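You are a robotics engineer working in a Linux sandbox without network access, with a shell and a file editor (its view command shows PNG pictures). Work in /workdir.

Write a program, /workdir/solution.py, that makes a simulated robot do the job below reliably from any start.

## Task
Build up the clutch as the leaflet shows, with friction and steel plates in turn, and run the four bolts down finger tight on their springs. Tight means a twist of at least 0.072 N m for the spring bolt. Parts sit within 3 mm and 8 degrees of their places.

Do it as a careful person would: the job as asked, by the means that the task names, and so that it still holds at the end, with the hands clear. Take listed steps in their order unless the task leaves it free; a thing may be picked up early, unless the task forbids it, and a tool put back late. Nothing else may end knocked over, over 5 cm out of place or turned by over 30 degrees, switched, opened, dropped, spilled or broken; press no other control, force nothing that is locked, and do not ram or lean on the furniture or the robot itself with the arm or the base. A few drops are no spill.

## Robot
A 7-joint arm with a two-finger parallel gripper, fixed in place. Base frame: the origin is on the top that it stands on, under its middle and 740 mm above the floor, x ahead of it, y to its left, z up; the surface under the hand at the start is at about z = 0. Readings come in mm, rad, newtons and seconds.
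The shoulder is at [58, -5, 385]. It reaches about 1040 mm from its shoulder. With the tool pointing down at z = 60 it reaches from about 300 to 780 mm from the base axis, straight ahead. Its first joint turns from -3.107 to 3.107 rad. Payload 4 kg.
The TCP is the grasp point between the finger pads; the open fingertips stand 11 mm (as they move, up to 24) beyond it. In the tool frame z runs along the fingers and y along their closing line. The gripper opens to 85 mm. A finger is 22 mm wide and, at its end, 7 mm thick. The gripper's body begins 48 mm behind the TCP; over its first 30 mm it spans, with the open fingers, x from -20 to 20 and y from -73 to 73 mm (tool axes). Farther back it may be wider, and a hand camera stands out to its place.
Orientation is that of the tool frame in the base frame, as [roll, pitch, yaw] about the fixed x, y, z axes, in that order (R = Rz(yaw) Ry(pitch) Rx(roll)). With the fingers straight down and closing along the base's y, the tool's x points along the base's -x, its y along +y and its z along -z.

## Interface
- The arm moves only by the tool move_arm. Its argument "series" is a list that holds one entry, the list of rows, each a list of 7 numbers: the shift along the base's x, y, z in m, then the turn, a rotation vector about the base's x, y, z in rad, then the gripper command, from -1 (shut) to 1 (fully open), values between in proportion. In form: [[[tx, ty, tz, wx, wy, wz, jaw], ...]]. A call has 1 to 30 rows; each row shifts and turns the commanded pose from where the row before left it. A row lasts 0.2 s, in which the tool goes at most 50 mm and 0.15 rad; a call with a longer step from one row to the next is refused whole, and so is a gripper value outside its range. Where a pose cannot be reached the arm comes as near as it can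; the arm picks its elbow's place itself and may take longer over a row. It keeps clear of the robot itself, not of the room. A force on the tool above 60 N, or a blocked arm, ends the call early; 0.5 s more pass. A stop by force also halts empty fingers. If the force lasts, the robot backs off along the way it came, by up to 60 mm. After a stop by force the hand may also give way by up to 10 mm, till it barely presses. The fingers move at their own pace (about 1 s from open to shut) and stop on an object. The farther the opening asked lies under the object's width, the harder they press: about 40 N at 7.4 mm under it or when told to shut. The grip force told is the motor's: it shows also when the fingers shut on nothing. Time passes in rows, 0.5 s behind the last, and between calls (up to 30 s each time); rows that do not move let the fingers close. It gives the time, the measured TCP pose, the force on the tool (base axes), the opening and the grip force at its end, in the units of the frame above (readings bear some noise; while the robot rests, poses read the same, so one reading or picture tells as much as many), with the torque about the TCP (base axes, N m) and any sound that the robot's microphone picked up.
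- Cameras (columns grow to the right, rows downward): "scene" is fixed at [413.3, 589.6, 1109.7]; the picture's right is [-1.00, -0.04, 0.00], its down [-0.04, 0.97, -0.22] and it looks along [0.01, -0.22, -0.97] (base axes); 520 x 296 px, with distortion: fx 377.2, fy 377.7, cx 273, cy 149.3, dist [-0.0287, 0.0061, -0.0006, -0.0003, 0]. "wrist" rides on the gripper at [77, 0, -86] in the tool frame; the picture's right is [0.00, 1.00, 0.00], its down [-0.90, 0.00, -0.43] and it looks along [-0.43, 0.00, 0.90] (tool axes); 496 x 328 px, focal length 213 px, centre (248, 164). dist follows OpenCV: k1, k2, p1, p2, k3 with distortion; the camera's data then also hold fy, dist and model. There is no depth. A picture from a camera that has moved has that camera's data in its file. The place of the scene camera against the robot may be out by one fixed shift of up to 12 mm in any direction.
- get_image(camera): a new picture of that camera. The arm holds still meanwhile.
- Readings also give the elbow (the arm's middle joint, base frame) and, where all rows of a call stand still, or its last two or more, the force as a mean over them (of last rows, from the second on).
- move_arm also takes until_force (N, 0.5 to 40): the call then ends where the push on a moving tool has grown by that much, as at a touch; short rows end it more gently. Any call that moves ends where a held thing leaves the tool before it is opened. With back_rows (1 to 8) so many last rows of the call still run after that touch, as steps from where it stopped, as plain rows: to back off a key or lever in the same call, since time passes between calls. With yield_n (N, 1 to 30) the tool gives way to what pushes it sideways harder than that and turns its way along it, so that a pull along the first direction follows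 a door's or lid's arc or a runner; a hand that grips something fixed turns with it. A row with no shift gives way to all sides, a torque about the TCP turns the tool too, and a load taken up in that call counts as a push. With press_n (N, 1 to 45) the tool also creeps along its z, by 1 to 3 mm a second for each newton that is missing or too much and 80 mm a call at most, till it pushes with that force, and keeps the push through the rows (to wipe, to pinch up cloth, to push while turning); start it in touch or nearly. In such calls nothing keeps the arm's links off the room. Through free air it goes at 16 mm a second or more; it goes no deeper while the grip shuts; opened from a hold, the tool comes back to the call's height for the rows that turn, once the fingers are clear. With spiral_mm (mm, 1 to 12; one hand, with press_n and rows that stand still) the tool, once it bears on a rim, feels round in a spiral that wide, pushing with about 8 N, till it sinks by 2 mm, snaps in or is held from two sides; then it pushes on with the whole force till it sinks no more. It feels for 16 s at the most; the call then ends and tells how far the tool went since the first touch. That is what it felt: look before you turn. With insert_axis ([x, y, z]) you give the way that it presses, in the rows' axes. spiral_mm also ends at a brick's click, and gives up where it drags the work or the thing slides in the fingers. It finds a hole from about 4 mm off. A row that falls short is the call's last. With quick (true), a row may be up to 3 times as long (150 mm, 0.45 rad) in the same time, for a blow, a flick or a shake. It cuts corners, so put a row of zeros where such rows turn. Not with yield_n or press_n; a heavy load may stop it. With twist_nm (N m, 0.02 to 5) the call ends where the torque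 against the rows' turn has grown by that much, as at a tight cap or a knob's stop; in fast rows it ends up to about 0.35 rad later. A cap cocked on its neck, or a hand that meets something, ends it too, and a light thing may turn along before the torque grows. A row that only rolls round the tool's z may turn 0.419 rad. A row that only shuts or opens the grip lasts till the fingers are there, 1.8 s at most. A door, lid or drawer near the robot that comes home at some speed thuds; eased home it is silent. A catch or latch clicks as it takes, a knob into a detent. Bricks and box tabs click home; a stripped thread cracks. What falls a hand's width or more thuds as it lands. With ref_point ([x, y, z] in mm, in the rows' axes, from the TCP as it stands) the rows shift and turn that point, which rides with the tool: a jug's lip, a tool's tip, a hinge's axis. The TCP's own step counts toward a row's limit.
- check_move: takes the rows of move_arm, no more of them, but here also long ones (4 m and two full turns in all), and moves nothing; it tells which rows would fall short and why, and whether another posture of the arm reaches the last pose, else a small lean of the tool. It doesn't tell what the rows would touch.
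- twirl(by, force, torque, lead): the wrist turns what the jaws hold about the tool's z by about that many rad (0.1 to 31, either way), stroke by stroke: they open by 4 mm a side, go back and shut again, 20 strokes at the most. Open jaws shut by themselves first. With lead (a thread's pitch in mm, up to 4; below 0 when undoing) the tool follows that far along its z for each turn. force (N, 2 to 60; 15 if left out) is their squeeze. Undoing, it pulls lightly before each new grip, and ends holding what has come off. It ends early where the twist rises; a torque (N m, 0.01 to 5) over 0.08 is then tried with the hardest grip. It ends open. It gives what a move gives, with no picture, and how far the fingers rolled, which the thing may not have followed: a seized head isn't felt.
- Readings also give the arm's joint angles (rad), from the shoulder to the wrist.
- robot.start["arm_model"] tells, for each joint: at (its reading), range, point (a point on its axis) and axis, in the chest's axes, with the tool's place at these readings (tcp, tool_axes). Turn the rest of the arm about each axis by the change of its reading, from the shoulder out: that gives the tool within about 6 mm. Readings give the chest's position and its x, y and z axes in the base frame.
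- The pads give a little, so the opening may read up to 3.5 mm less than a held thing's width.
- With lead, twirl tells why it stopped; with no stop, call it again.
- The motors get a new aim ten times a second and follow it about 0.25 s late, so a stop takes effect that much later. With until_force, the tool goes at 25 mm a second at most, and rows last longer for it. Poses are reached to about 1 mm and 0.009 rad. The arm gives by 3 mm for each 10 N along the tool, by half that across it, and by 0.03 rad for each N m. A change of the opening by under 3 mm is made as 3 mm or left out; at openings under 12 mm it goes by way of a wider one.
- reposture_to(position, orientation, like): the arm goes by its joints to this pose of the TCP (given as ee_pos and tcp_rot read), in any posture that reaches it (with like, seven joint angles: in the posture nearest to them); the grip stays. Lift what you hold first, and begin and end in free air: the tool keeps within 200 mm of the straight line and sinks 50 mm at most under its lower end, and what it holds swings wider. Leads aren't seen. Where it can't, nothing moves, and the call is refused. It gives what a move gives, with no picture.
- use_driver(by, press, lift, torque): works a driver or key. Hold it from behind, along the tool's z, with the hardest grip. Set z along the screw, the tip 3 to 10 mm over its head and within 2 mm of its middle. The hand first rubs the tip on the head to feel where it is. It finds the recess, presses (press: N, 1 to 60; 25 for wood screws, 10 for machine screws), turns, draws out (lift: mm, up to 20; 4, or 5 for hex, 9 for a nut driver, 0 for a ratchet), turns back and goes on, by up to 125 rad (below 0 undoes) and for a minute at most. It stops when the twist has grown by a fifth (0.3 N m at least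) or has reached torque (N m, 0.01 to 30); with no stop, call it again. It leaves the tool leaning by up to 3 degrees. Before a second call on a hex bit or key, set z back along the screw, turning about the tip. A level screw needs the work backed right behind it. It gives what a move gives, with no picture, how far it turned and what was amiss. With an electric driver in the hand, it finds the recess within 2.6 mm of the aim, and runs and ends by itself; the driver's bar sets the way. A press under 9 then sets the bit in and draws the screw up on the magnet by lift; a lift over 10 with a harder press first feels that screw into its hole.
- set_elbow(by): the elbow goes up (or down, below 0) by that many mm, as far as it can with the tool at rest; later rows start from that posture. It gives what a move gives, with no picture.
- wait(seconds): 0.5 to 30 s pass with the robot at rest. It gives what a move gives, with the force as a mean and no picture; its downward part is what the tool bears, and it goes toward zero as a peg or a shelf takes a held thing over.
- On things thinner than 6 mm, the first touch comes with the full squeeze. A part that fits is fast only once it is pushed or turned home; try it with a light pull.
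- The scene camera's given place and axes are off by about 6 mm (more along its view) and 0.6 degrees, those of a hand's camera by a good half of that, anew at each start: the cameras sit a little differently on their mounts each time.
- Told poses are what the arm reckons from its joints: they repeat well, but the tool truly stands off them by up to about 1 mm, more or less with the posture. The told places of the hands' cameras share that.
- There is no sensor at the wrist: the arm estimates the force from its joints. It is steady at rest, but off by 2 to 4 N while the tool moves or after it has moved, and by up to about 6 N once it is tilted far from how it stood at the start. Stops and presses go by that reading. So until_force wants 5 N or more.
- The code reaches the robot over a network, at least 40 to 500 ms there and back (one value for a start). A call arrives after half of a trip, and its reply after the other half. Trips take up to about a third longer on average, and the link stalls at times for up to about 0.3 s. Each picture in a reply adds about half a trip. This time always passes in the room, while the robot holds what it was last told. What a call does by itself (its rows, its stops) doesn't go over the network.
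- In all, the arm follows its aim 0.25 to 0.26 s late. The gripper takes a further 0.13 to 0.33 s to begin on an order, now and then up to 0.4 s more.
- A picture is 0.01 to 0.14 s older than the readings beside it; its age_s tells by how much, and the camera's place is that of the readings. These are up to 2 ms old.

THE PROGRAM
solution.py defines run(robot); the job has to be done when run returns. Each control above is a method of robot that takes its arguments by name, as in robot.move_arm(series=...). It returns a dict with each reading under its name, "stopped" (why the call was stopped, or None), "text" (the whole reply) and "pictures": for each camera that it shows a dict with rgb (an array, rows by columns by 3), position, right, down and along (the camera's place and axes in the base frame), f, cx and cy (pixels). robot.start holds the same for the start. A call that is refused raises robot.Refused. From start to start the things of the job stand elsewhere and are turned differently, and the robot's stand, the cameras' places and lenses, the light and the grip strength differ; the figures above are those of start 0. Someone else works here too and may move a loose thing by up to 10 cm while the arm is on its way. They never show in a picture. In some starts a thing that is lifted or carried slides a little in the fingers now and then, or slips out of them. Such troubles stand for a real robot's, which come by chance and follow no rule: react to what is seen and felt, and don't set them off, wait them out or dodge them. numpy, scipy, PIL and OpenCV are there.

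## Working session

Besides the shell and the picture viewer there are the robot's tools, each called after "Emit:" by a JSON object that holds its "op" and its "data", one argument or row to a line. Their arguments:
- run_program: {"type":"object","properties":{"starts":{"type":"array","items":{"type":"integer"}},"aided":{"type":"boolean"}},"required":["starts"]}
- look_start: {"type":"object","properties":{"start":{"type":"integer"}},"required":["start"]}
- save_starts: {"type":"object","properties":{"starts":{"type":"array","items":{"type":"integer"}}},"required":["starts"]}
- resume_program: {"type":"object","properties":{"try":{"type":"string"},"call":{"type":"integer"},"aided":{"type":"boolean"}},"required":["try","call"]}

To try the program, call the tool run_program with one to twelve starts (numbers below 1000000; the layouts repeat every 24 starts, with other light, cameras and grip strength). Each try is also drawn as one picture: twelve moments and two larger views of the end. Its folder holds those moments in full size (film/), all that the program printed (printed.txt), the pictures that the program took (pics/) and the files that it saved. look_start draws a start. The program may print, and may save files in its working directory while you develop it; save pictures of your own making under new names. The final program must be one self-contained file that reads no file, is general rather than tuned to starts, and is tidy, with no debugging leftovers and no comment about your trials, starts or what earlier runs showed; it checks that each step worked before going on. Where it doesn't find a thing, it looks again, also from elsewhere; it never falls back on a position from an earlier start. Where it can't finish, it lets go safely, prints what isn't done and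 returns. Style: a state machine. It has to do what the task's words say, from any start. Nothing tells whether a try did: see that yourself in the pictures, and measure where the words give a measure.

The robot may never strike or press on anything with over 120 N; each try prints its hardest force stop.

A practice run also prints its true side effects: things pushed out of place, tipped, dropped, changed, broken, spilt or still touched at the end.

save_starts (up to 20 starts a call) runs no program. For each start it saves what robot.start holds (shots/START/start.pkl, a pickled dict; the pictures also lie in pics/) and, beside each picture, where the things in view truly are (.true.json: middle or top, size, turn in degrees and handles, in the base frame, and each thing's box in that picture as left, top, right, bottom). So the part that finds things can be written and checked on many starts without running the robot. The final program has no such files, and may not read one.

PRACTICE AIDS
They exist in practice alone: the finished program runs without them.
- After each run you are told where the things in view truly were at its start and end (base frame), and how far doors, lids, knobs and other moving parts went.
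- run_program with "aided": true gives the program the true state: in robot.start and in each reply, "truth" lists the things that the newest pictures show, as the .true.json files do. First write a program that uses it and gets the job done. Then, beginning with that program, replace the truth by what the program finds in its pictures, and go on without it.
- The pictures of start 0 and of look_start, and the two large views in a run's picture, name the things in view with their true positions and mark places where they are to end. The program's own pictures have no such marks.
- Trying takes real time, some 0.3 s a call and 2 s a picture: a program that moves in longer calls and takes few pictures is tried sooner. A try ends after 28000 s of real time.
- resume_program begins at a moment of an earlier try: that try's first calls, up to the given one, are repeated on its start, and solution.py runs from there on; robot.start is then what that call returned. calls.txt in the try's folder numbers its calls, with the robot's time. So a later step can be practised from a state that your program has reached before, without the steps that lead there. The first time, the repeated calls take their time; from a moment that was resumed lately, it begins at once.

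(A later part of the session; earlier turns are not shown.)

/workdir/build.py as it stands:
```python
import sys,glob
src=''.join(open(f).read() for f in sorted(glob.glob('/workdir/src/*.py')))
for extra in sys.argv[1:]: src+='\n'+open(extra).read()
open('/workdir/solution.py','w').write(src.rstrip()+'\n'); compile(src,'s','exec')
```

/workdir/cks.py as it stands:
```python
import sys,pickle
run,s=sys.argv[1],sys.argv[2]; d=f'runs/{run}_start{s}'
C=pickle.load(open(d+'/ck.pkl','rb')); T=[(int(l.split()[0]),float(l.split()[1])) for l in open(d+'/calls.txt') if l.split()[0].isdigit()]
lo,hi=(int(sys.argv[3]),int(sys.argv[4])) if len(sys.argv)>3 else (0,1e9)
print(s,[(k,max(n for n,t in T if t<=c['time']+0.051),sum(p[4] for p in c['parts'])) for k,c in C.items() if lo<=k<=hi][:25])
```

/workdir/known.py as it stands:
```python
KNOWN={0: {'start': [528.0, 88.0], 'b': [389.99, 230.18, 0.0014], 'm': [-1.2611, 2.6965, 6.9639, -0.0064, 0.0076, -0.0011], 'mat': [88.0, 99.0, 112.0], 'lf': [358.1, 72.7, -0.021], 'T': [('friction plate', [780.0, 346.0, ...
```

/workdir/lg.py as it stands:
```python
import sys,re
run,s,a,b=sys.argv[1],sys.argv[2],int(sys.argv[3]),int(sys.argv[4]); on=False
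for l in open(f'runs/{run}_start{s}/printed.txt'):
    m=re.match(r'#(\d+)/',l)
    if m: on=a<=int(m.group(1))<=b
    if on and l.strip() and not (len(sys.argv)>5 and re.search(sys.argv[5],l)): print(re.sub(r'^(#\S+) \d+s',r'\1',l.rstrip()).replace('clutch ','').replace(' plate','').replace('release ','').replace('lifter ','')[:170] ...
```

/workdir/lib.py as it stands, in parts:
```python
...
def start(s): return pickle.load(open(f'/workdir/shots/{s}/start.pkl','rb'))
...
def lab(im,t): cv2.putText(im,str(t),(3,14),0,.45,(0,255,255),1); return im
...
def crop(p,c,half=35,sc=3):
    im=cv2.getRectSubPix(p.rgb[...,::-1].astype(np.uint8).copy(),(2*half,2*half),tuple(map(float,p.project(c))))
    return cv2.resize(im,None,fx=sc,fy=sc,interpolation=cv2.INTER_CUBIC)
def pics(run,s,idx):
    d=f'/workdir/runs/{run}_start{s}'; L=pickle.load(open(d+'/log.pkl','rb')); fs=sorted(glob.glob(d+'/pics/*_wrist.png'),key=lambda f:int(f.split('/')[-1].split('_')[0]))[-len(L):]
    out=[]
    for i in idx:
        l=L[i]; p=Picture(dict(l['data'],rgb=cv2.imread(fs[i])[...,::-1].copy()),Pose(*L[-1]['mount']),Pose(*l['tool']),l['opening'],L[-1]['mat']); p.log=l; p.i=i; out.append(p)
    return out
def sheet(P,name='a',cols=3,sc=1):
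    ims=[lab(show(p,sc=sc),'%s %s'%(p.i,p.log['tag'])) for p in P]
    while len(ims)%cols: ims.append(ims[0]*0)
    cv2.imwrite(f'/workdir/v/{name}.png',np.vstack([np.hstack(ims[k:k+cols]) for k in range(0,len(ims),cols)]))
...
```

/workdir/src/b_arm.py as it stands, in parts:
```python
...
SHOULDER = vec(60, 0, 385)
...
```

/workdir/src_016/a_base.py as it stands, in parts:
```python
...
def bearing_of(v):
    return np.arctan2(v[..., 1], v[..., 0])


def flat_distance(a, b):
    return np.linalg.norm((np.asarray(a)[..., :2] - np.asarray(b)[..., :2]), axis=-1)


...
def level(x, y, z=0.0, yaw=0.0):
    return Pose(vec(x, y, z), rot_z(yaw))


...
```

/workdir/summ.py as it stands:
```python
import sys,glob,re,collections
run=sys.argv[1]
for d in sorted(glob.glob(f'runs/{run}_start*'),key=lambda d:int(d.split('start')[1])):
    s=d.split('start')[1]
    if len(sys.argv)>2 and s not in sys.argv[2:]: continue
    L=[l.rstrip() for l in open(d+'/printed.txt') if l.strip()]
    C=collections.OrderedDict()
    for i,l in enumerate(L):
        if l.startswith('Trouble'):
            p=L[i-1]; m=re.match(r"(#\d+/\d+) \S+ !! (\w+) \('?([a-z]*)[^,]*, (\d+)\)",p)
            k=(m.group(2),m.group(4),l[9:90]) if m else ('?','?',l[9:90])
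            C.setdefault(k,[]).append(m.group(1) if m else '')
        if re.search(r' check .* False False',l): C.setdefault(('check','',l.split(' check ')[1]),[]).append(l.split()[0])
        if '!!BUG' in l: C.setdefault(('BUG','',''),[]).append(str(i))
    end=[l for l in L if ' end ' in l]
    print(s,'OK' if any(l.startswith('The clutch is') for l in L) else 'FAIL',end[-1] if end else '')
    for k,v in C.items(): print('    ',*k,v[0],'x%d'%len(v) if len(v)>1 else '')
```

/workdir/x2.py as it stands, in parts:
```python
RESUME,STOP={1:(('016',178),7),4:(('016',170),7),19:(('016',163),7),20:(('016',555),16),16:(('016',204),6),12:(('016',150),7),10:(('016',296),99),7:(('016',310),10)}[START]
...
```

```bash
cd /workdir && python lg.py 019 16 0 9999 'drift|measure|hover|plan|====' | cut -c1-90; python - <<'E'
exec(open('lib.py').read())
P=pics('017',16,[2,3,4]); ims=[crop(p,p.tool((0,0,20)),45,5) for p in P]
cv2.imwrite('v/a.png',np.hstack(ims))
E
```

```text
      T steel [81.0 361.5 1.0] yaw -145 tilt 0
#210/1 --- in 0 0 0
#217/1 open 60 z 18.7 w 60.8 g 1.2 [-2.9 -1.2 7.7]
#218/1 open 64 z 17.4 w 65.3 g 1.1 [-2.6 -0.7 7.5]
#219/1 open 68 z 16.6 w 68.4 g 1.8 [-2.3 -0.6 7.7]
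#220/1 open 72 z 16.4 w 73.2 g 5.0 [-1.5 -1.1 8.1]
#221/1 open 76 z 15.3 w 76.8 g 1.8 [-0.5 -0.7 7.1]
#222/1 open 80 z 14.0 w 80.3 g 2.6 [-0.6 -0.7 7.3]
#223/1 lift z 20.8 w 80.0 g 0.1 [0.1 -1.6 -0.3]
#225/2 lift z 50.4 w 80.0 g 0.0 [-0.9 -2.7 -0.2]
      T steel [81.0 361.5 1.0] yaw -145 tilt 0
      T steel [81.0 361.5 1.0] yaw -145 tilt 0
#233/4 --- lean 20 1 0
#240/5 pressed z 26.1 w 24.8 g 0.1 [-0.5 -2.2 7.2]
#241/5 shut z 27.2 w 0.0 g 33.2 [0.3 -1.7 8.4]
#242/5 lift z 32.3 w 0.0 g 33.5 [1.1 -1.5 -1.2]
#244/6 lift z 62.0 w 0.0 g 33.2 [0.5 -0.9 0.5]
      T steel [80.0 362.5 1.0] yaw -146 tilt 0
      T steel [80.0 362.5 1.0] yaw -146 tilt 0
#252/8 --- lean 40 1 0
#261/9 pressed z 25.3 w 24.4 g 0.0 [1.6 -1.8 6.7]
#262/9 shut z 26.6 w 0.0 g 33.0 [0.8 -0.3 8.1]
#263/9 lift z 31.4 w 0.0 g 34.6 [0.9 -1.6 -1.8]
#265/10 lift z 61.2 w 0.0 g 35.0 [2.0 -1.3 -0.3]
      T steel [79.0 365.5 1.0] yaw -145 tilt 0
      T steel [79.0 365.5 1.0] yaw -145 tilt 0
#274/12 --- lean 10 0 0
#281/13 pressed z 25.5 w 24.1 g 0.1 [-0.7 -1.2 7.9]
#282/13 shut z 26.8 w 0.0 g 34.7 [-1.3 -1.6 1.0]
#283/13 lift z 36.4 w 0.0 g 34.3 [-0.6 -2.3 -0.3]
#285/14 lift z 66.9 w 0.0 g 35.1 [-1.1 -3.4 -0.4]
      T steel [87.0 366.5 1.0] yaw -148 tilt 0
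      T steel [87.0 366.5 1.0] yaw -148 tilt 0
#293/16 --- lean 30 0 11
#301/17 pressed z 26.2 w 24.1 g 0.3 [-0.8 -0.4 8.3]
#302/17 shut z 27.9 w 11.2 g 0.1 [0.6 -0.9 2.2]
#303/17 lift z 37.7 w 11.2 g 0.0 [1.5 -2.1 0.1]
#305/18 lift z 67.3 w 11.2 g 0.0 [0.5 -1.0 -0.3]
      T steel [90.0 355.5 1.0] yaw -148 tilt 0
      T steel [90.0 355.5 1.0] yaw -148 tilt 0
#314/20 --- in 0 1 0
#320/20 open 60 z 18.8 w 60.1 g 1.1 [-1.3 -0.6 7.0]
#321/20 open 64 z 17.5 w 64.7 g 2.0 [-1.8 -0.5 8.8]
#322/20 open 68 z 16.7 w 68.4 g 2.1 [-1.4 -0.4 6.9]
#323/20 open 72 z 15.5 w 73.2 g 2.4 [-2.1 -0.5 9.2]
#324/20 open 76 z 15.4 w 76.8 g 1.8 [-1.5 -0.9 7.4]
#325/20 open 80 z 14.3 w 80.3 g 8.2 [-2.6 -1.4 11.8]
#327/20 lift z 24.6 w 81.2 g 0.1 [-1.0 -2.4 -1.6]
#329/21 lift z 54.5 w 81.2 g 0.0 [0.1 -2.0 -0.1]
      T steel [90.0 355.5 1.0] yaw -148 tilt 0
```

```bash
cd /workdir && python - <<'E'
exec(open('lib.py').read())
ims=[]
for s in (0,16,19,20):
    st=start(s); ims.append(lab(cv2.resize(np.asarray(st['pictures']['scene']['rgb'])[...,::-1].copy(),None,fx=1.5,fy=1.5),s))
cv2.imwrite('v/a.png',np.vstack([np.hstack(ims[:2]),np.hstack(ims[2:])]))
sheet(pics('016',16,range(8,14)),'b')
E
```

```text
(no output)
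```

View /workdir/v/a.png

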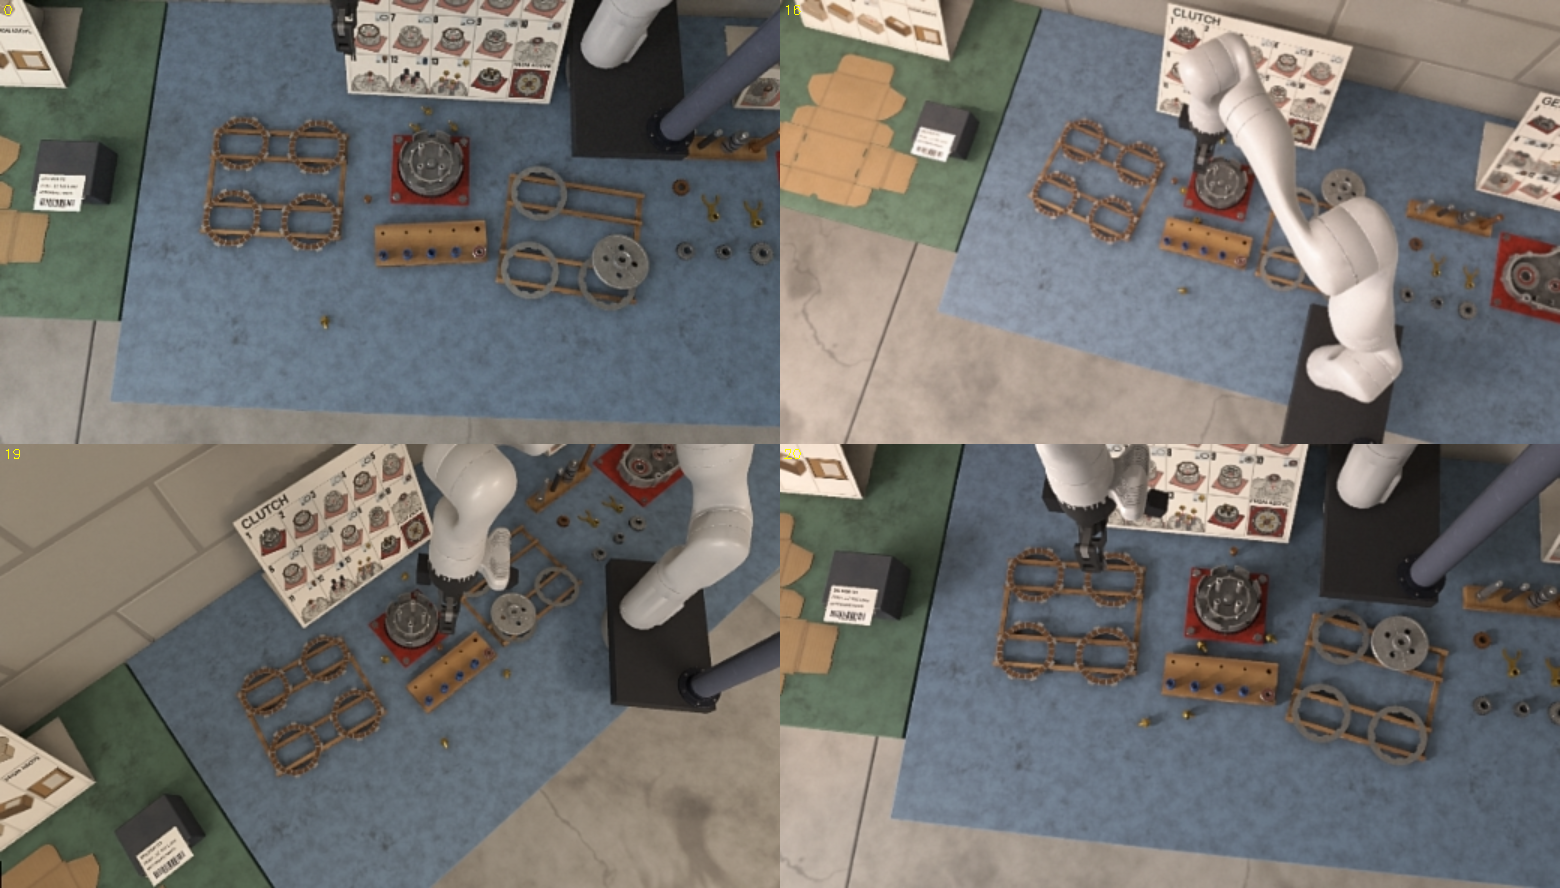

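View /workdir/v/b.png

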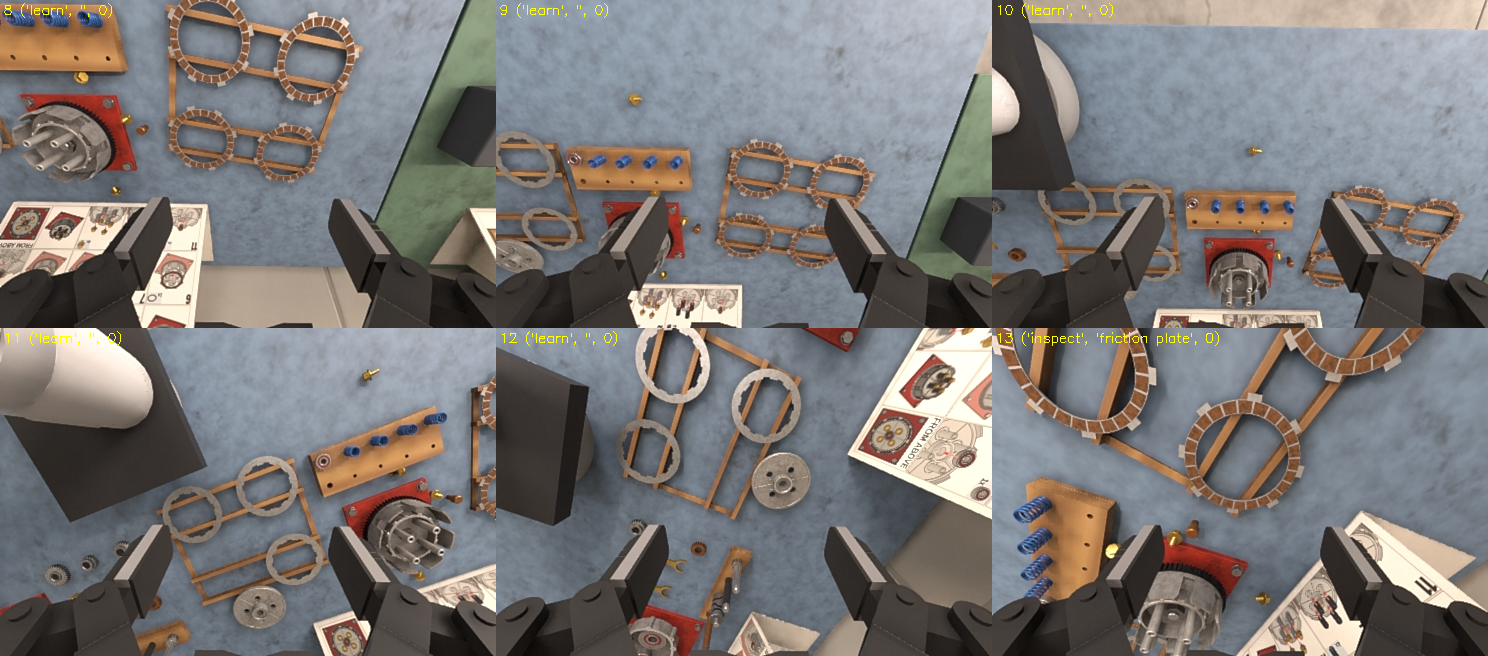

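```bash
cd /workdir
python build.py devbase.py dev3.py x2.py
```

```text
(no output)
```

Emit:
{"op": "resume_program", "data": {
  "try": "016_start20",
  "call": 553,
  "aided": true
}}

```text
start 20: the program ran to its end; ended at 1244 s after 149 calls; force stops 0; side effects: none; picture: runs/020_start20/film.png
truly, at the start (base frame, mm): friction plate middle [671.0, 362.0, 14.0], turned -156.0 degrees; steel plate middle [93.0, 425.0, 13.0], turned -180.0 degrees; friction plate middle [515.0, 357.0, 14.0], turned -156.0 degrees; steel plate middle [-52.0, 453.0, 13.0], turned -158.0 degrees; friction plate middle [676.0, 206.0, 14.0], turned -156.0 degrees; steel plate middle [64.0, 272.0, 13.0], turned -136.0 degrees; friction plate middle [520.0, 201.0, 14.0], turned -156.0 degrees; clutch pressure plate middle [-51.0, 275.0, 21.0], turned 106.0 degrees; release bearing middle [198.0, 403.0, 24.0], turned -180.0 degrees; lifter pin middle [286.0, 119.0, 12.0], turned 30.0 degrees; clutch spring middle [382.0, 403.0, 34.0], turned 180.0 degrees; clutch spring middle [336.0, 403.0, 34.0], turned 180.0 degrees; clutch spring middle [290.0, 403.0, 34.0], turned 180.0 degrees; clutch spring middle [244.0, 403.0, 34.0], turned 180.0 degrees; spring bolt middle [341.0, 454.0, 10.0], turned -69.0 degrees; spring bolt middle [196.0, 291.0, 10.0], turned -96.0 degrees
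truly, at the end (base frame, mm): friction plate middle [290.0, 230.0, 57.0], turned 0.0 degrees; clutch pressure plate middle [290.0, 229.0, 67.0], turned 90.0 degrees; release bearing middle [290.0, 229.0, 76.0], turned 149.0 degrees; lifter pin middle [290.0, 229.0, 79.0], turned 0.0 degrees; clutch spring middle [310.0, 210.0, 77.0], turned -135.0 degrees; clutch spring middle [270.0, 210.0, 77.0], turned -143.0 degrees; clutch spring middle [309.0, 250.0, 77.0], turned 176.0 degrees; clutch spring middle [271.0, 250.0, 77.0], turned 103.0 degrees; spring bolt middle [341.0, 454.0, 10.0], turned -69.0 degrees; spring bolt middle [270.0, 210.0, 89.0], turned 133.0 degrees; spring bolt middle [207.0, 529.0, 10.0], turned 24.0 degrees; spring bolt middle [426.0, 479.0, 10.0], turned 149.0 degrees; spring block middle [290.0, 380.0, 14.0], turned -180.0 degrees; clutch leaflet middle [388.0, -10.0, 133.0], turned -180.0 degrees; steel plate rest middle [6.0, 363.0, 6.0], turned 169.0 degrees; friction plate rest middle [595.0, 282.0, 6.0], turned -178.0 degrees
```

Emit:
{"op": "resume_program", "data": {
  "try": "016_start12",
  "call": 149,
  "aided": true
}}

```text
start 12: the program ran to its end; ended at 648 s after 191 calls; force stops 0; side effects: none; picture: runs/021_start12/film.png
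truly, at the start (base frame, mm): friction plate middle [613.0, 430.0, 14.0], turned -127.0 degrees; steel plate middle [261.0, -57.0, 13.0], turned -122.0 degrees; friction plate middle [479.0, 351.0, 14.0], turned -127.0 degrees; steel plate middle [161.0, -166.0, 13.0], turned -100.0 degrees; friction plate middle [693.0, 296.0, 14.0], turned -127.0 degrees; steel plate middle [376.0, -163.0, 13.0], turned -78.0 degrees; friction plate middle [559.0, 216.0, 14.0], turned -127.0 degrees; clutch pressure plate middle [353.0, -326.0, 9.0], turned -28.0 degrees; release bearing middle [293.0, 56.0, 24.0], turned -134.0 degrees; lifter pin middle [242.0, 207.0, 12.0], turned -36.0 degrees; clutch spring middle [421.0, 188.0, 34.0], turned -134.0 degrees; clutch spring middle [389.0, 155.0, 34.0], turned -134.0 degrees; clutch spring middle [357.0, 122.0, 34.0], turned -134.0 degrees; clutch spring middle [325.0, 89.0, 34.0], turned -134.0 degrees; spring bolt middle [389.0, -30.0, 12.0], turned -102.0 degrees; spring bolt middle [531.0, 123.0, 10.0], turned 161.0 degrees
truly, at the end (base frame, mm): friction plate middle [467.0, 14.0, 57.0], turned -45.0 degrees; steel plate middle [467.0, 14.0, 50.0], turned -135.0 degrees; friction plate middle [467.0, 14.0, 48.0], turned -135.0 degrees; steel plate middle [467.0, 14.0, 55.0], turned -76.0 degrees; friction plate middle [467.0, 14.0, 52.0], turned 180.0 degrees; friction plate middle [467.0, 14.0, 43.0], turned -135.0 degrees; clutch pressure plate middle [353.0, -326.0, 9.0], turned -28.0 degrees; release bearing middle [293.0, 56.0, 24.0], turned -134.0 degrees; lifter pin middle [242.0, 207.0, 12.0], turned -36.0 degrees; clutch spring middle [421.0, 188.0, 34.0], turned -134.0 degrees; clutch spring middle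 [389.0, 155.0, 34.0], turned -134.0 degrees; clutch spring middle [357.0, 122.0, 34.0], turned -134.0 degrees; clutch spring middle [325.0, 89.0, 34.0], turned -134.0 degrees; spring bolt middle [531.0, 123.0, 10.0], turned 161.0 degrees; spring bolt middle [497.0, -86.0, 10.0], turned -45.0 degrees; spring bolt middle [577.0, 45.0, 10.0], turned -85.0 degrees
```

Emit:
{"op": "resume_program", "data": {
  "try": "016_start10",
  "call": 295,
  "aided": true
}}

```text
start 10: the program ran to its end; ended at 1271 s after 310 calls; force stops 1, the hardest at 60 N; side effects: none; picture: runs/022_start10/film.png
truly, at the start (base frame, mm): friction plate middle [291.0, 693.0, 14.0], turned -73.0 degrees; steel plate middle [265.0, 82.0, 13.0], turned -81.0 degrees; friction plate middle [276.0, 537.0, 14.0], turned -73.0 degrees; steel plate middle [260.0, -66.0, 19.0], turned -60.0 degrees; friction plate middle [446.0, 678.0, 14.0], turned -73.0 degrees; steel plate middle [421.0, 77.0, 13.0], turned -37.0 degrees; friction plate middle [431.0, 522.0, 14.0], turned -73.0 degrees; clutch pressure plate middle [306.0, -73.0, 20.0], turned -50.0 degrees; release bearing middle [197.0, 198.0, 24.0], turned -90.0 degrees; lifter pin middle [479.0, 314.0, 12.0], turned 166.0 degrees; clutch spring middle [197.0, 382.0, 34.0], turned -90.0 degrees; clutch spring middle [197.0, 336.0, 34.0], turned -90.0 degrees; clutch spring middle [197.0, 290.0, 34.0], turned -90.0 degrees; clutch spring middle [197.0, 244.0, 34.0], turned -90.0 degrees; spring bolt middle [112.0, 249.0, 10.0], turned -34.0 degrees; spring bolt middle [116.0, 300.0, 10.0], turned 25.0 degrees
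truly, at the end (base frame, mm): friction plate middle [370.0, 290.0, 57.0], turned 180.0 degrees; clutch pressure plate middle [370.0, 289.0, 67.0], turned 0.0 degrees; clutch spring middle [390.0, 310.0, 77.0], turned -76.0 degrees; clutch spring middle [350.0, 309.0, 77.0], turned -147.0 degrees; spring bolt middle [112.0, 249.0, 10.0], turned -34.0 degrees; spring bolt middle [116.0, 300.0, 10.0], turned 25.0 degrees; spring bolt middle [84.0, 379.0, 10.0], turned -91.0 degrees; spring bolt middle [240.0, 197.0, 19.0], turned 17.0 degrees; spring block middle [220.0, 290.0, 14.0], turned -90.0 degrees; steel plate rest middle [340.0, 6.0, 6.0], turned -92.0 degrees; clutch leaflet middle [625.0, 306.0, 133.0], turned -90.0 degrees; medium mainshaft gear middle [220.0, -215.0, 8.0], turned -90.0 degrees; friction plate rest middle [361.0, 608.0, 6.0], turned -95.0 degrees
```

```bash
cd /workdir && python summ.py 020; python summ.py 021; python summ.py 022; python lg.py 021 12 0 9999 'drift|hover|measure|hold|down|grip|plan|  T |seat|====' | cut -c1-90 | head -50; python lg.py 022 10 0 9999 'drift|hover|hold|seat' | head -60
```

```text
20 FAIL #704/18 1244s end 16 cpu 16.22
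     put 15 reposture_to was refused: it found no way there; nothing moved #592/3 
12 FAIL #341/48 648s end 7 cpu 42.74
     check  steel plate False False ease #184/8 x2
     check  friction plate False False inspect #229/19 
     check  friction plate False False ease #328/46 
10 FAIL #606/73 1271s end 14 cpu 3263.99
     put 14 a move was stopped: stopped in row 1: the force on the tool passed its limit at 6 #514/46 
     plan 14 no way to grip the bolt #573/57 x9
#166/3 inject (0, 0, 15)
#184/8 check steel False False ease
#189/8 ease -1.08 [-0.0 -0.3 0.2 | -0.1 -0.0 -0.9] [-0.5 1.3 6.2]
#190/8 ease -1.08 [-0.3 -0.6 0.2 | -0.0 -0.0 4.8] [-0.2 0.2 5.1]
#191/8 ease -1.08 [-0.5 -1.0 0.4 | 0.1 -0.1 -0.9] [-0.4 1.2 3.9]
#192/8 ease -1.08 [-0.5 -1.0 0.2 | -0.1 -0.1 -6.9] [-1.7 0.4 5.3]
#193/8 ease -1.08 [-1.4 -0.7 -1.9 | -0.3 -0.0 -13.2] [-1.7 0.5 0.4]
#194/8 ease -1.08 [0.1 -1.1 -3.1 | 0.0 -0.3 -18.3] [0.2 -0.7 5.7]
#199/10 check steel True False ch
#212/14 inject (0, 0, -20)
#229/19 check friction False False inspect
#255/26 check friction True False ch
#268/30 inject (3, 0, -9)
#285/35 check steel False False ease
#290/35 ease 1.27 [-0.1 0.7 0.3 | 0.1 -0.0 1.4] [-0.3 0.8 4.8]
#291/35 ease 1.27 [-1.5 -0.5 -2.9 | 0.2 0.0 7.5] [-0.8 0.4 0.9]
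#296/37 check steel True False ch
#310/41 inject (4, 3, 3)
#328/46 check friction False False ease
#334/46 ease -1.43 [-1.2 -2.0 -0.9 | 0.1 -0.1 -1.4] [0.4 1.8 5.0]
#335/46 ease -1.43 [-1.6 -2.6 -1.0 | -0.1 -0.0 4.3] [-1.3 0.7 5.1]
#336/46 ease -1.43 [-2.2 -2.1 -4.6 | -0.0 0.3 -1.5] [-0.9 0.5 1.3]
#341/48 check friction True False ch
#341/48 end 7 cpu 42.74
#303/1 measure pin 2 0.83 [24.5 -109.3 11.5] 180.00
#303/1 ===== 9 pin [24.5 -109.3 11.5] tilt 180 2
      T pin [22.9 -108.8 12.0] yaw 76 tilt 180
#303/1 plan mat 90.00 w 8.40 18.40 lean 45.00 [0.0 0.0 19.2] t 4.59
#312/2 grip 9.60 8.40 [0.6 1.3 0.8 | -0.0 0.0 -0.0]
#329/3 down False [0.5 0.0 -0.5 | 0.0 -0.1 -0.2] [0.7 -1.4 -1.6]
#339/5 measure pin 2 0.89 [164.4 317.3 6.7] 77.00
#339/5 ===== 9 pin [164.4 317.3 6.7] tilt 77 2
      T pin [164.3 318.4 7.0] yaw 153 tilt 78
#339/5 plan mat 0.00 w 15.00 25.00 lean 30.00 [4.0 0.0 19.1] t 0.57
#345/6 grip 14.80 15.00 [0.6 0.3 -0.2 | -0.0 0.1 -0.2]
#355/7 down False [0.0 0.4 0.1 | 0.1 -0.0 -0.2] [0.5 -1.4 -1.5]
#365/9 measure pin 2 0.83 [110.4 360.3 11.5] 0.00
#365/9 ===== 9 pin [110.4 360.3 11.5] tilt 0 2
      T pin [109.3 360.4 12.0] yaw 162 tilt 0
#365/9 plan basket 0.00 w 15.00 25.00 lean 0.00 [0.0 0.0 19.1] t 0.13
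#371/10 grip 14.80 15.00 [-0.1 -1.4 -0.5 | 0.0 0.2 0.0]
#380/12 down True [-0.4 0.6 7.5 | -0.2 0.1 0.1] [-1.9 -0.9 -0.9]
#381/12 spiral [-2.0 1.1 -5.0 | -0.3 0.6 0.1] [-1.7 -2.0 -0.4] stopped in row 2: it sank and bears again, or is held from two sides; the commanded pose is now the measure
#388/14 check pin True False ch
#392/16 measure spring 2 0.90 [-0.2 173.6 33.5] 0.00
#392/16 ===== 10 spring [-0.2 173.6 33.5] tilt 0 2
      T spring [-1.5 173.2 34.0] yaw -180 tilt 0
#392/16 plan basket 0.00 w 17.00 27.00 lean 0.00 [0.0 0.0 17.1] t 0.40
#400/17 grip 16.80 17.00 [0.8 0.7 -0.4 | 0.1 0.0 0.1]
#407/19 down False [-0.2 -0.0 0.0 | -0.2 0.2 0.1] [-0.8 -0.8 -0.9]
#414/21 check spring True False ch
#418/23 measure spring 2 0.90 [45.5 173.6 33.5] 0.00
#418/23 ===== 11 spring [45.5 173.6 33.5] tilt 0 2
      T spring [44.5 173.3 34.0] yaw -180 tilt 0
#418/23 plan basket 0.00 w 17.00 27.00 lean 0.00 [0.0 0.0 17.1] t 0.39
#424/24 grip 16.80 17.00 [0.9 0.8 -0.5 | -0.0 -0.1 0.2]
#431/26 down False [-0.3 0.1 -0.3 | -0.0 0.2 -0.0] [0.4 -1.0 -0.1]
#438/28 check spring True False ch
#444/30 measure spring 2 0.89 [-46.3 173.6 33.5] 0.00
#444/30 ===== 12 spring [-46.3 173.6 33.5] tilt 0 2
      T spring [-47.5 173.2 34.0] yaw -180 tilt 0
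#444/30 plan basket 0.00 w 17.00 27.00 lean 5.00 [-0.0 0.0 17.1] t 1.29
#451/31 grip 16.80 17.00 [0.3 0.4 0.5 | 0.1 -0.1 -0.0]
#459/33 down False [-0.2 0.2 -0.3 | 0.2 0.2 0.1] [-2.6 0.0 0.0]
#466/35 check spring True False ch
#470/37 measure spring 2 0.85 [91.7 173.7 33.5] 0.00
#470/37 ===== 13 spring [91.7 173.7 33.5] tilt 0 2
      T spring [90.5 173.3 34.0] yaw -180 tilt 0
#470/37 plan basket 0.00 w 17.00 27.00 lean 0.00 [0.0 0.0 17.1] t 0.50
#476/38 grip 16.80 17.00 [-0.4 0.3 -0.2 | -0.2 -0.3 0.2]
#485/40 down False [-0.1 0.3 -0.2 | 0.2 0.2 -0.1] [-1.8 -0.2 0.0]
#492/42 check spring True False ch
#499/44 measure bolt 2 0.81 [-11.7 85.5 10.1] 110.00
#499/44 ===== 14 bolt [-11.7 85.5 10.1] tilt 110 2
#499/44 plan mat 110.00 w 24.85 34.85 lean 15.00 [-0.0 -0.0 18.4] t 10.02
#507/45 grip 24.40 24.85 [-0.0 1.1 1.4 | 0.2 -0.1 0.0]
#514/46 !! put ('bolt', 14) tcp [58.9 47.0 83.7] w 24.40 stopped in row 1: the force on the tool passed its limit at 60 N (the readings a
Trouble: a move was stopped: stopped in row 1: the force on the tool passed its limit at 60 N (the readings are from after the stop); the commanded pose is now the measur
#519/46 down False [-0.3 0.3 0.0 | 0.0 -0.0 -0.1] [1.1 -1.7 -1.1]
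#526/48 measure bolt 2 0.85 [166.6 271.7 10.1] 110.00
#526/48 ===== 14 bolt [166.6 271.7 10.1] tilt 110 2
#526/48 plan mat 61.00 w 19.00 29.00 lean 10.00 [0.0 0.0 17.0] t 0.43
#533/49 grip 18.50 19.00 [-0.2 -0.2 0.0 | -0.0 0.1 -0.1]
#540/50 down False [0.1 -0.4 -0.4 | 0.2 0.2 0.1] [-1.0 -0.9 -3.1]
```

```bash
cd /workdir && python lg.py 022 10 499 516; python lg.py 022 10 540 580 'drift|hover|hold' | head -30; sed -n '503,516p' runs/022_start10/calls.txt; python lg.py 020 20 560 640 'drift|hover|hold|seat'; python lg.py 021 12 215 256 'drift|hover|hold'
```

```text
#499/44 measure bolt 2 0.81 [-11.7 85.5 10.1] 110.00
#499/44 ===== 14 bolt [-11.7 85.5 10.1] tilt 110 2
#499/44 plan mat 110.00 w 24.85 34.85 lean 15.00 [-0.0 -0.0 18.4] t 10.02
#503/45 hover bolt 0.83 [0.6 -0.1 0.0 | 0.0 -0.0 -0.5]
#507/45 grip 24.40 24.85 [-0.0 1.1 1.4 | 0.2 -0.1 0.0]
#510/46 hold bolt 2 0.77 0.77 [-0.6 1.0 0.1 | 0.0 0.0 0.0] 24.40
#514/46 !! put ('bolt', 14) tcp [58.9 47.0 83.7] w 24.40 stopped in row 1: the force on the tool passed its limit at 60 N (the readings a
Trouble: a move was stopped: stopped in row 1: the force on the tool passed its limit at 60 N (the readings are from after the stop); the commanded pose is now the measur
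#540/50 down False [0.1 -0.4 -0.4 | 0.2 0.2 0.1] [-1.0 -0.9 -3.1]
#548/52 measure bolt 2 0.86 [172.8 268.0 8.0] 61.00
#548/52 ===== 14 bolt [172.8 268.0 8.0] tilt 61 2
#548/52 plan block 0.00 w 19.00 29.00 lean 15.00 [4.0 0.0 20.0] t 3.26
#555/53 grip 18.50 19.00 [0.1 0.6 0.0 | -0.1 0.0 0.2]
#565/55 down False [0.2 -0.8 -0.1 | -0.2 -0.1 -0.1] [0.6 -3.5 -2.7]
#573/57 measure bolt 2 0.87 [-93.7 129.8 18.5] 0.00
#573/57 ===== 14 bolt [-93.7 129.8 18.5] tilt 0 2
#573/57 !! plan ('bolt', 14) tcp [-89.7 124.3 96.5] w 85.20
Trouble: no way to grip the bolt
#577/59 measure bolt 2 0.88 [-93.6 129.8 18.5] 0.00
#577/59 ===== 14 bolt [-93.6 129.8 18.5] tilt 0 2
#577/59 !! plan ('bolt', 14) tcp [-95.2 126.8 96.4] w 85.20
Trouble: no way to grip the bolt
503 827.2 s move_arm
504 828.8 s move_arm
505 830.0 s move_arm
506 831.1 s move_arm
507 832.0 s move_arm
508 832.1 s get_image
509 832.5 s check_move
510 833.9 s move_arm
511 835.0 s move_arm
512 836.1 s move_arm
513 840.3 s reposture_to
514 841.5 s reposture_to
515 842.5 s move_arm
516 844.2 s move_arm
#562/1 measure bolt 2 0.84 [-94.0 61.3 10.1] 110.00
#562/1 ===== 15 bolt [-94.0 61.3 10.1] tilt 110 2
      T spring bolt [-94.1 61.3 10.0] yaw -96 tilt 112
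#562/1 plan mat 61.00 w 19.00 29.00 lean 15.00 [-7.0 0.0 18.5] t 2.81
#572/2 grip 18.50 19.00 [0.1 -0.3 -0.1 | 0.0 -0.1 0.2]
#592/3 !! put ('bolt', 15) tcp [-40.7 288.3 104.1] w 18.50
Trouble: reposture_to was refused: it found no way there; nothing moved
#622/3 down False [0.4 -0.2 -0.1 | -0.2 0.1 0.1] [-2.7 1.6 0.7]
#629/5 measure bolt 2 0.89 [-21.2 282.8 8.0] 61.00
#629/5 ===== 15 bolt [-21.2 282.8 8.0] tilt 61 2
      T spring bolt [-21.3 283.0 7.0] yaw -178 tilt 61
#629/5 plan block 0.00 w 19.00 29.00 lean 15.00 [4.0 0.0 20.0] t 4.10
#637/6 grip 18.70 19.00 [-0.9 0.0 -0.3 | -0.1 -0.1 -0.2]
#218/15 down False [0.3 0.1 0.0 | 0.1 -0.1 0.0] [-0.6 -0.3 0.9]
#225/17 seat friction 0.39 0.84 [0.3 -0.2 15.5 | 0.7 -0.3 0.6]
#229/19 seat friction 0.43 0.41 [0.1 -0.5 -3.5 | 0.0 0.0 0.1]
#229/19 check friction False False inspect
      T friction [0.0 -1.0 48.0] yaw -180 tilt 0
      T friction [0.7 -1.7 68.0] yaw 115 tilt 0
      T friction [0.0 -1.0 43.0] yaw -180 tilt 0
#233/21 measure friction 2 0.57 [0.5 -1.1 65.7] 2.08
#233/21 ===== 4 friction [0.5 -1.1 65.7] tilt 2 2
      T friction [0.0 -1.0 48.0] yaw -180 tilt 0
      T friction [0.7 -1.7 68.0] yaw 115 tilt 0
      T friction [0.0 -1.0 43.0] yaw -180 tilt 0
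#233/21 plan basket 0.00 w 17.76 27.76 lean 14.05 [0.0 0.0 18.1] t 18.17
#240/22 grip 16.50 17.76 [1.5 -2.6 0.3 | -0.5 -0.2 -0.0]
#248/24 down False [-0.1 0.1 -0.0 | -0.3 0.3 0.1] [-0.2 1.0 1.5]
#255/26 seat friction 0.70 0.86 [0.4 -0.2 0.8 | -0.1 -0.2 -0.2]
#255/26 check friction True False ch
```

```bash
cd /workdir && for d in runs/016_start*; do echo -n "${d#runs/016_}: $(grep -c check_move $d/calls.txt)/$(grep -c reposture $d/calls.txt)  "; done; echo; python - <<'E'
exec(open('lib.py').read())
for s in sorted(KNOWN):
    k=KNOWN[s]; b=level(*k['b'][:2],0,k['b'][2]); 
    print(s,'basket d%.0f az%.0f'%(flat_distance(b.p,SHOULDER),np.degrees(bearing_of(b.p-SHOULDER))),'wide d%.0f'%flat_distance(b((-92,127,0)),SHOULDER),end=' | ')
E
grep -m3 -A0 "refused" runs/020_start20/printed.txt
```

```text
start0: 0/232  start1: 4/286  start10: 0/262  start11: 0/242  start12: 0/224  start16: 0/128  start19: 0/332  start20: 16/150  start21: 12/249  start4: 4/228  start7: 8/143  start8: 0/335  
0 basket d402 az35 wide d429 | 1 basket d511 az59 wide d373 | 2 basket d425 az-49 wide d270 | 3 basket d478 az2 wide d325 | 4 basket d499 az52 wide d351 | 5 basket d538 az55 wide d392 | 6 basket d538 az55 wide d393 | 7 basket d510 az47 wide d505 | 8 basket d493 az-3 wide d502 | 9 basket d423 az6 wide d412 | 10 basket d426 az43 wide d271 | 11 basket d426 az-67 wide d420 | 12 basket d407 az2 wide d255 | 13 basket d510 az59 wide d372 | 14 basket d492 az-3 wide d502 | 15 basket d424 az43 wide d269 | 16 basket d496 az-48 wide d340 | 17 basket d461 az48 wide d309 | 18 basket d554 az9 wide d408 | 19 basket d515 az5 wide d366 | 20 basket d326 az45 wide d383 | 21 basket d478 az2 wide d325 | 22 basket d423 az6 wide d412 | 23 basket d460 az48 wide d308 | Trouble: reposture_to was refused: it found no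 way there; nothing moved
```

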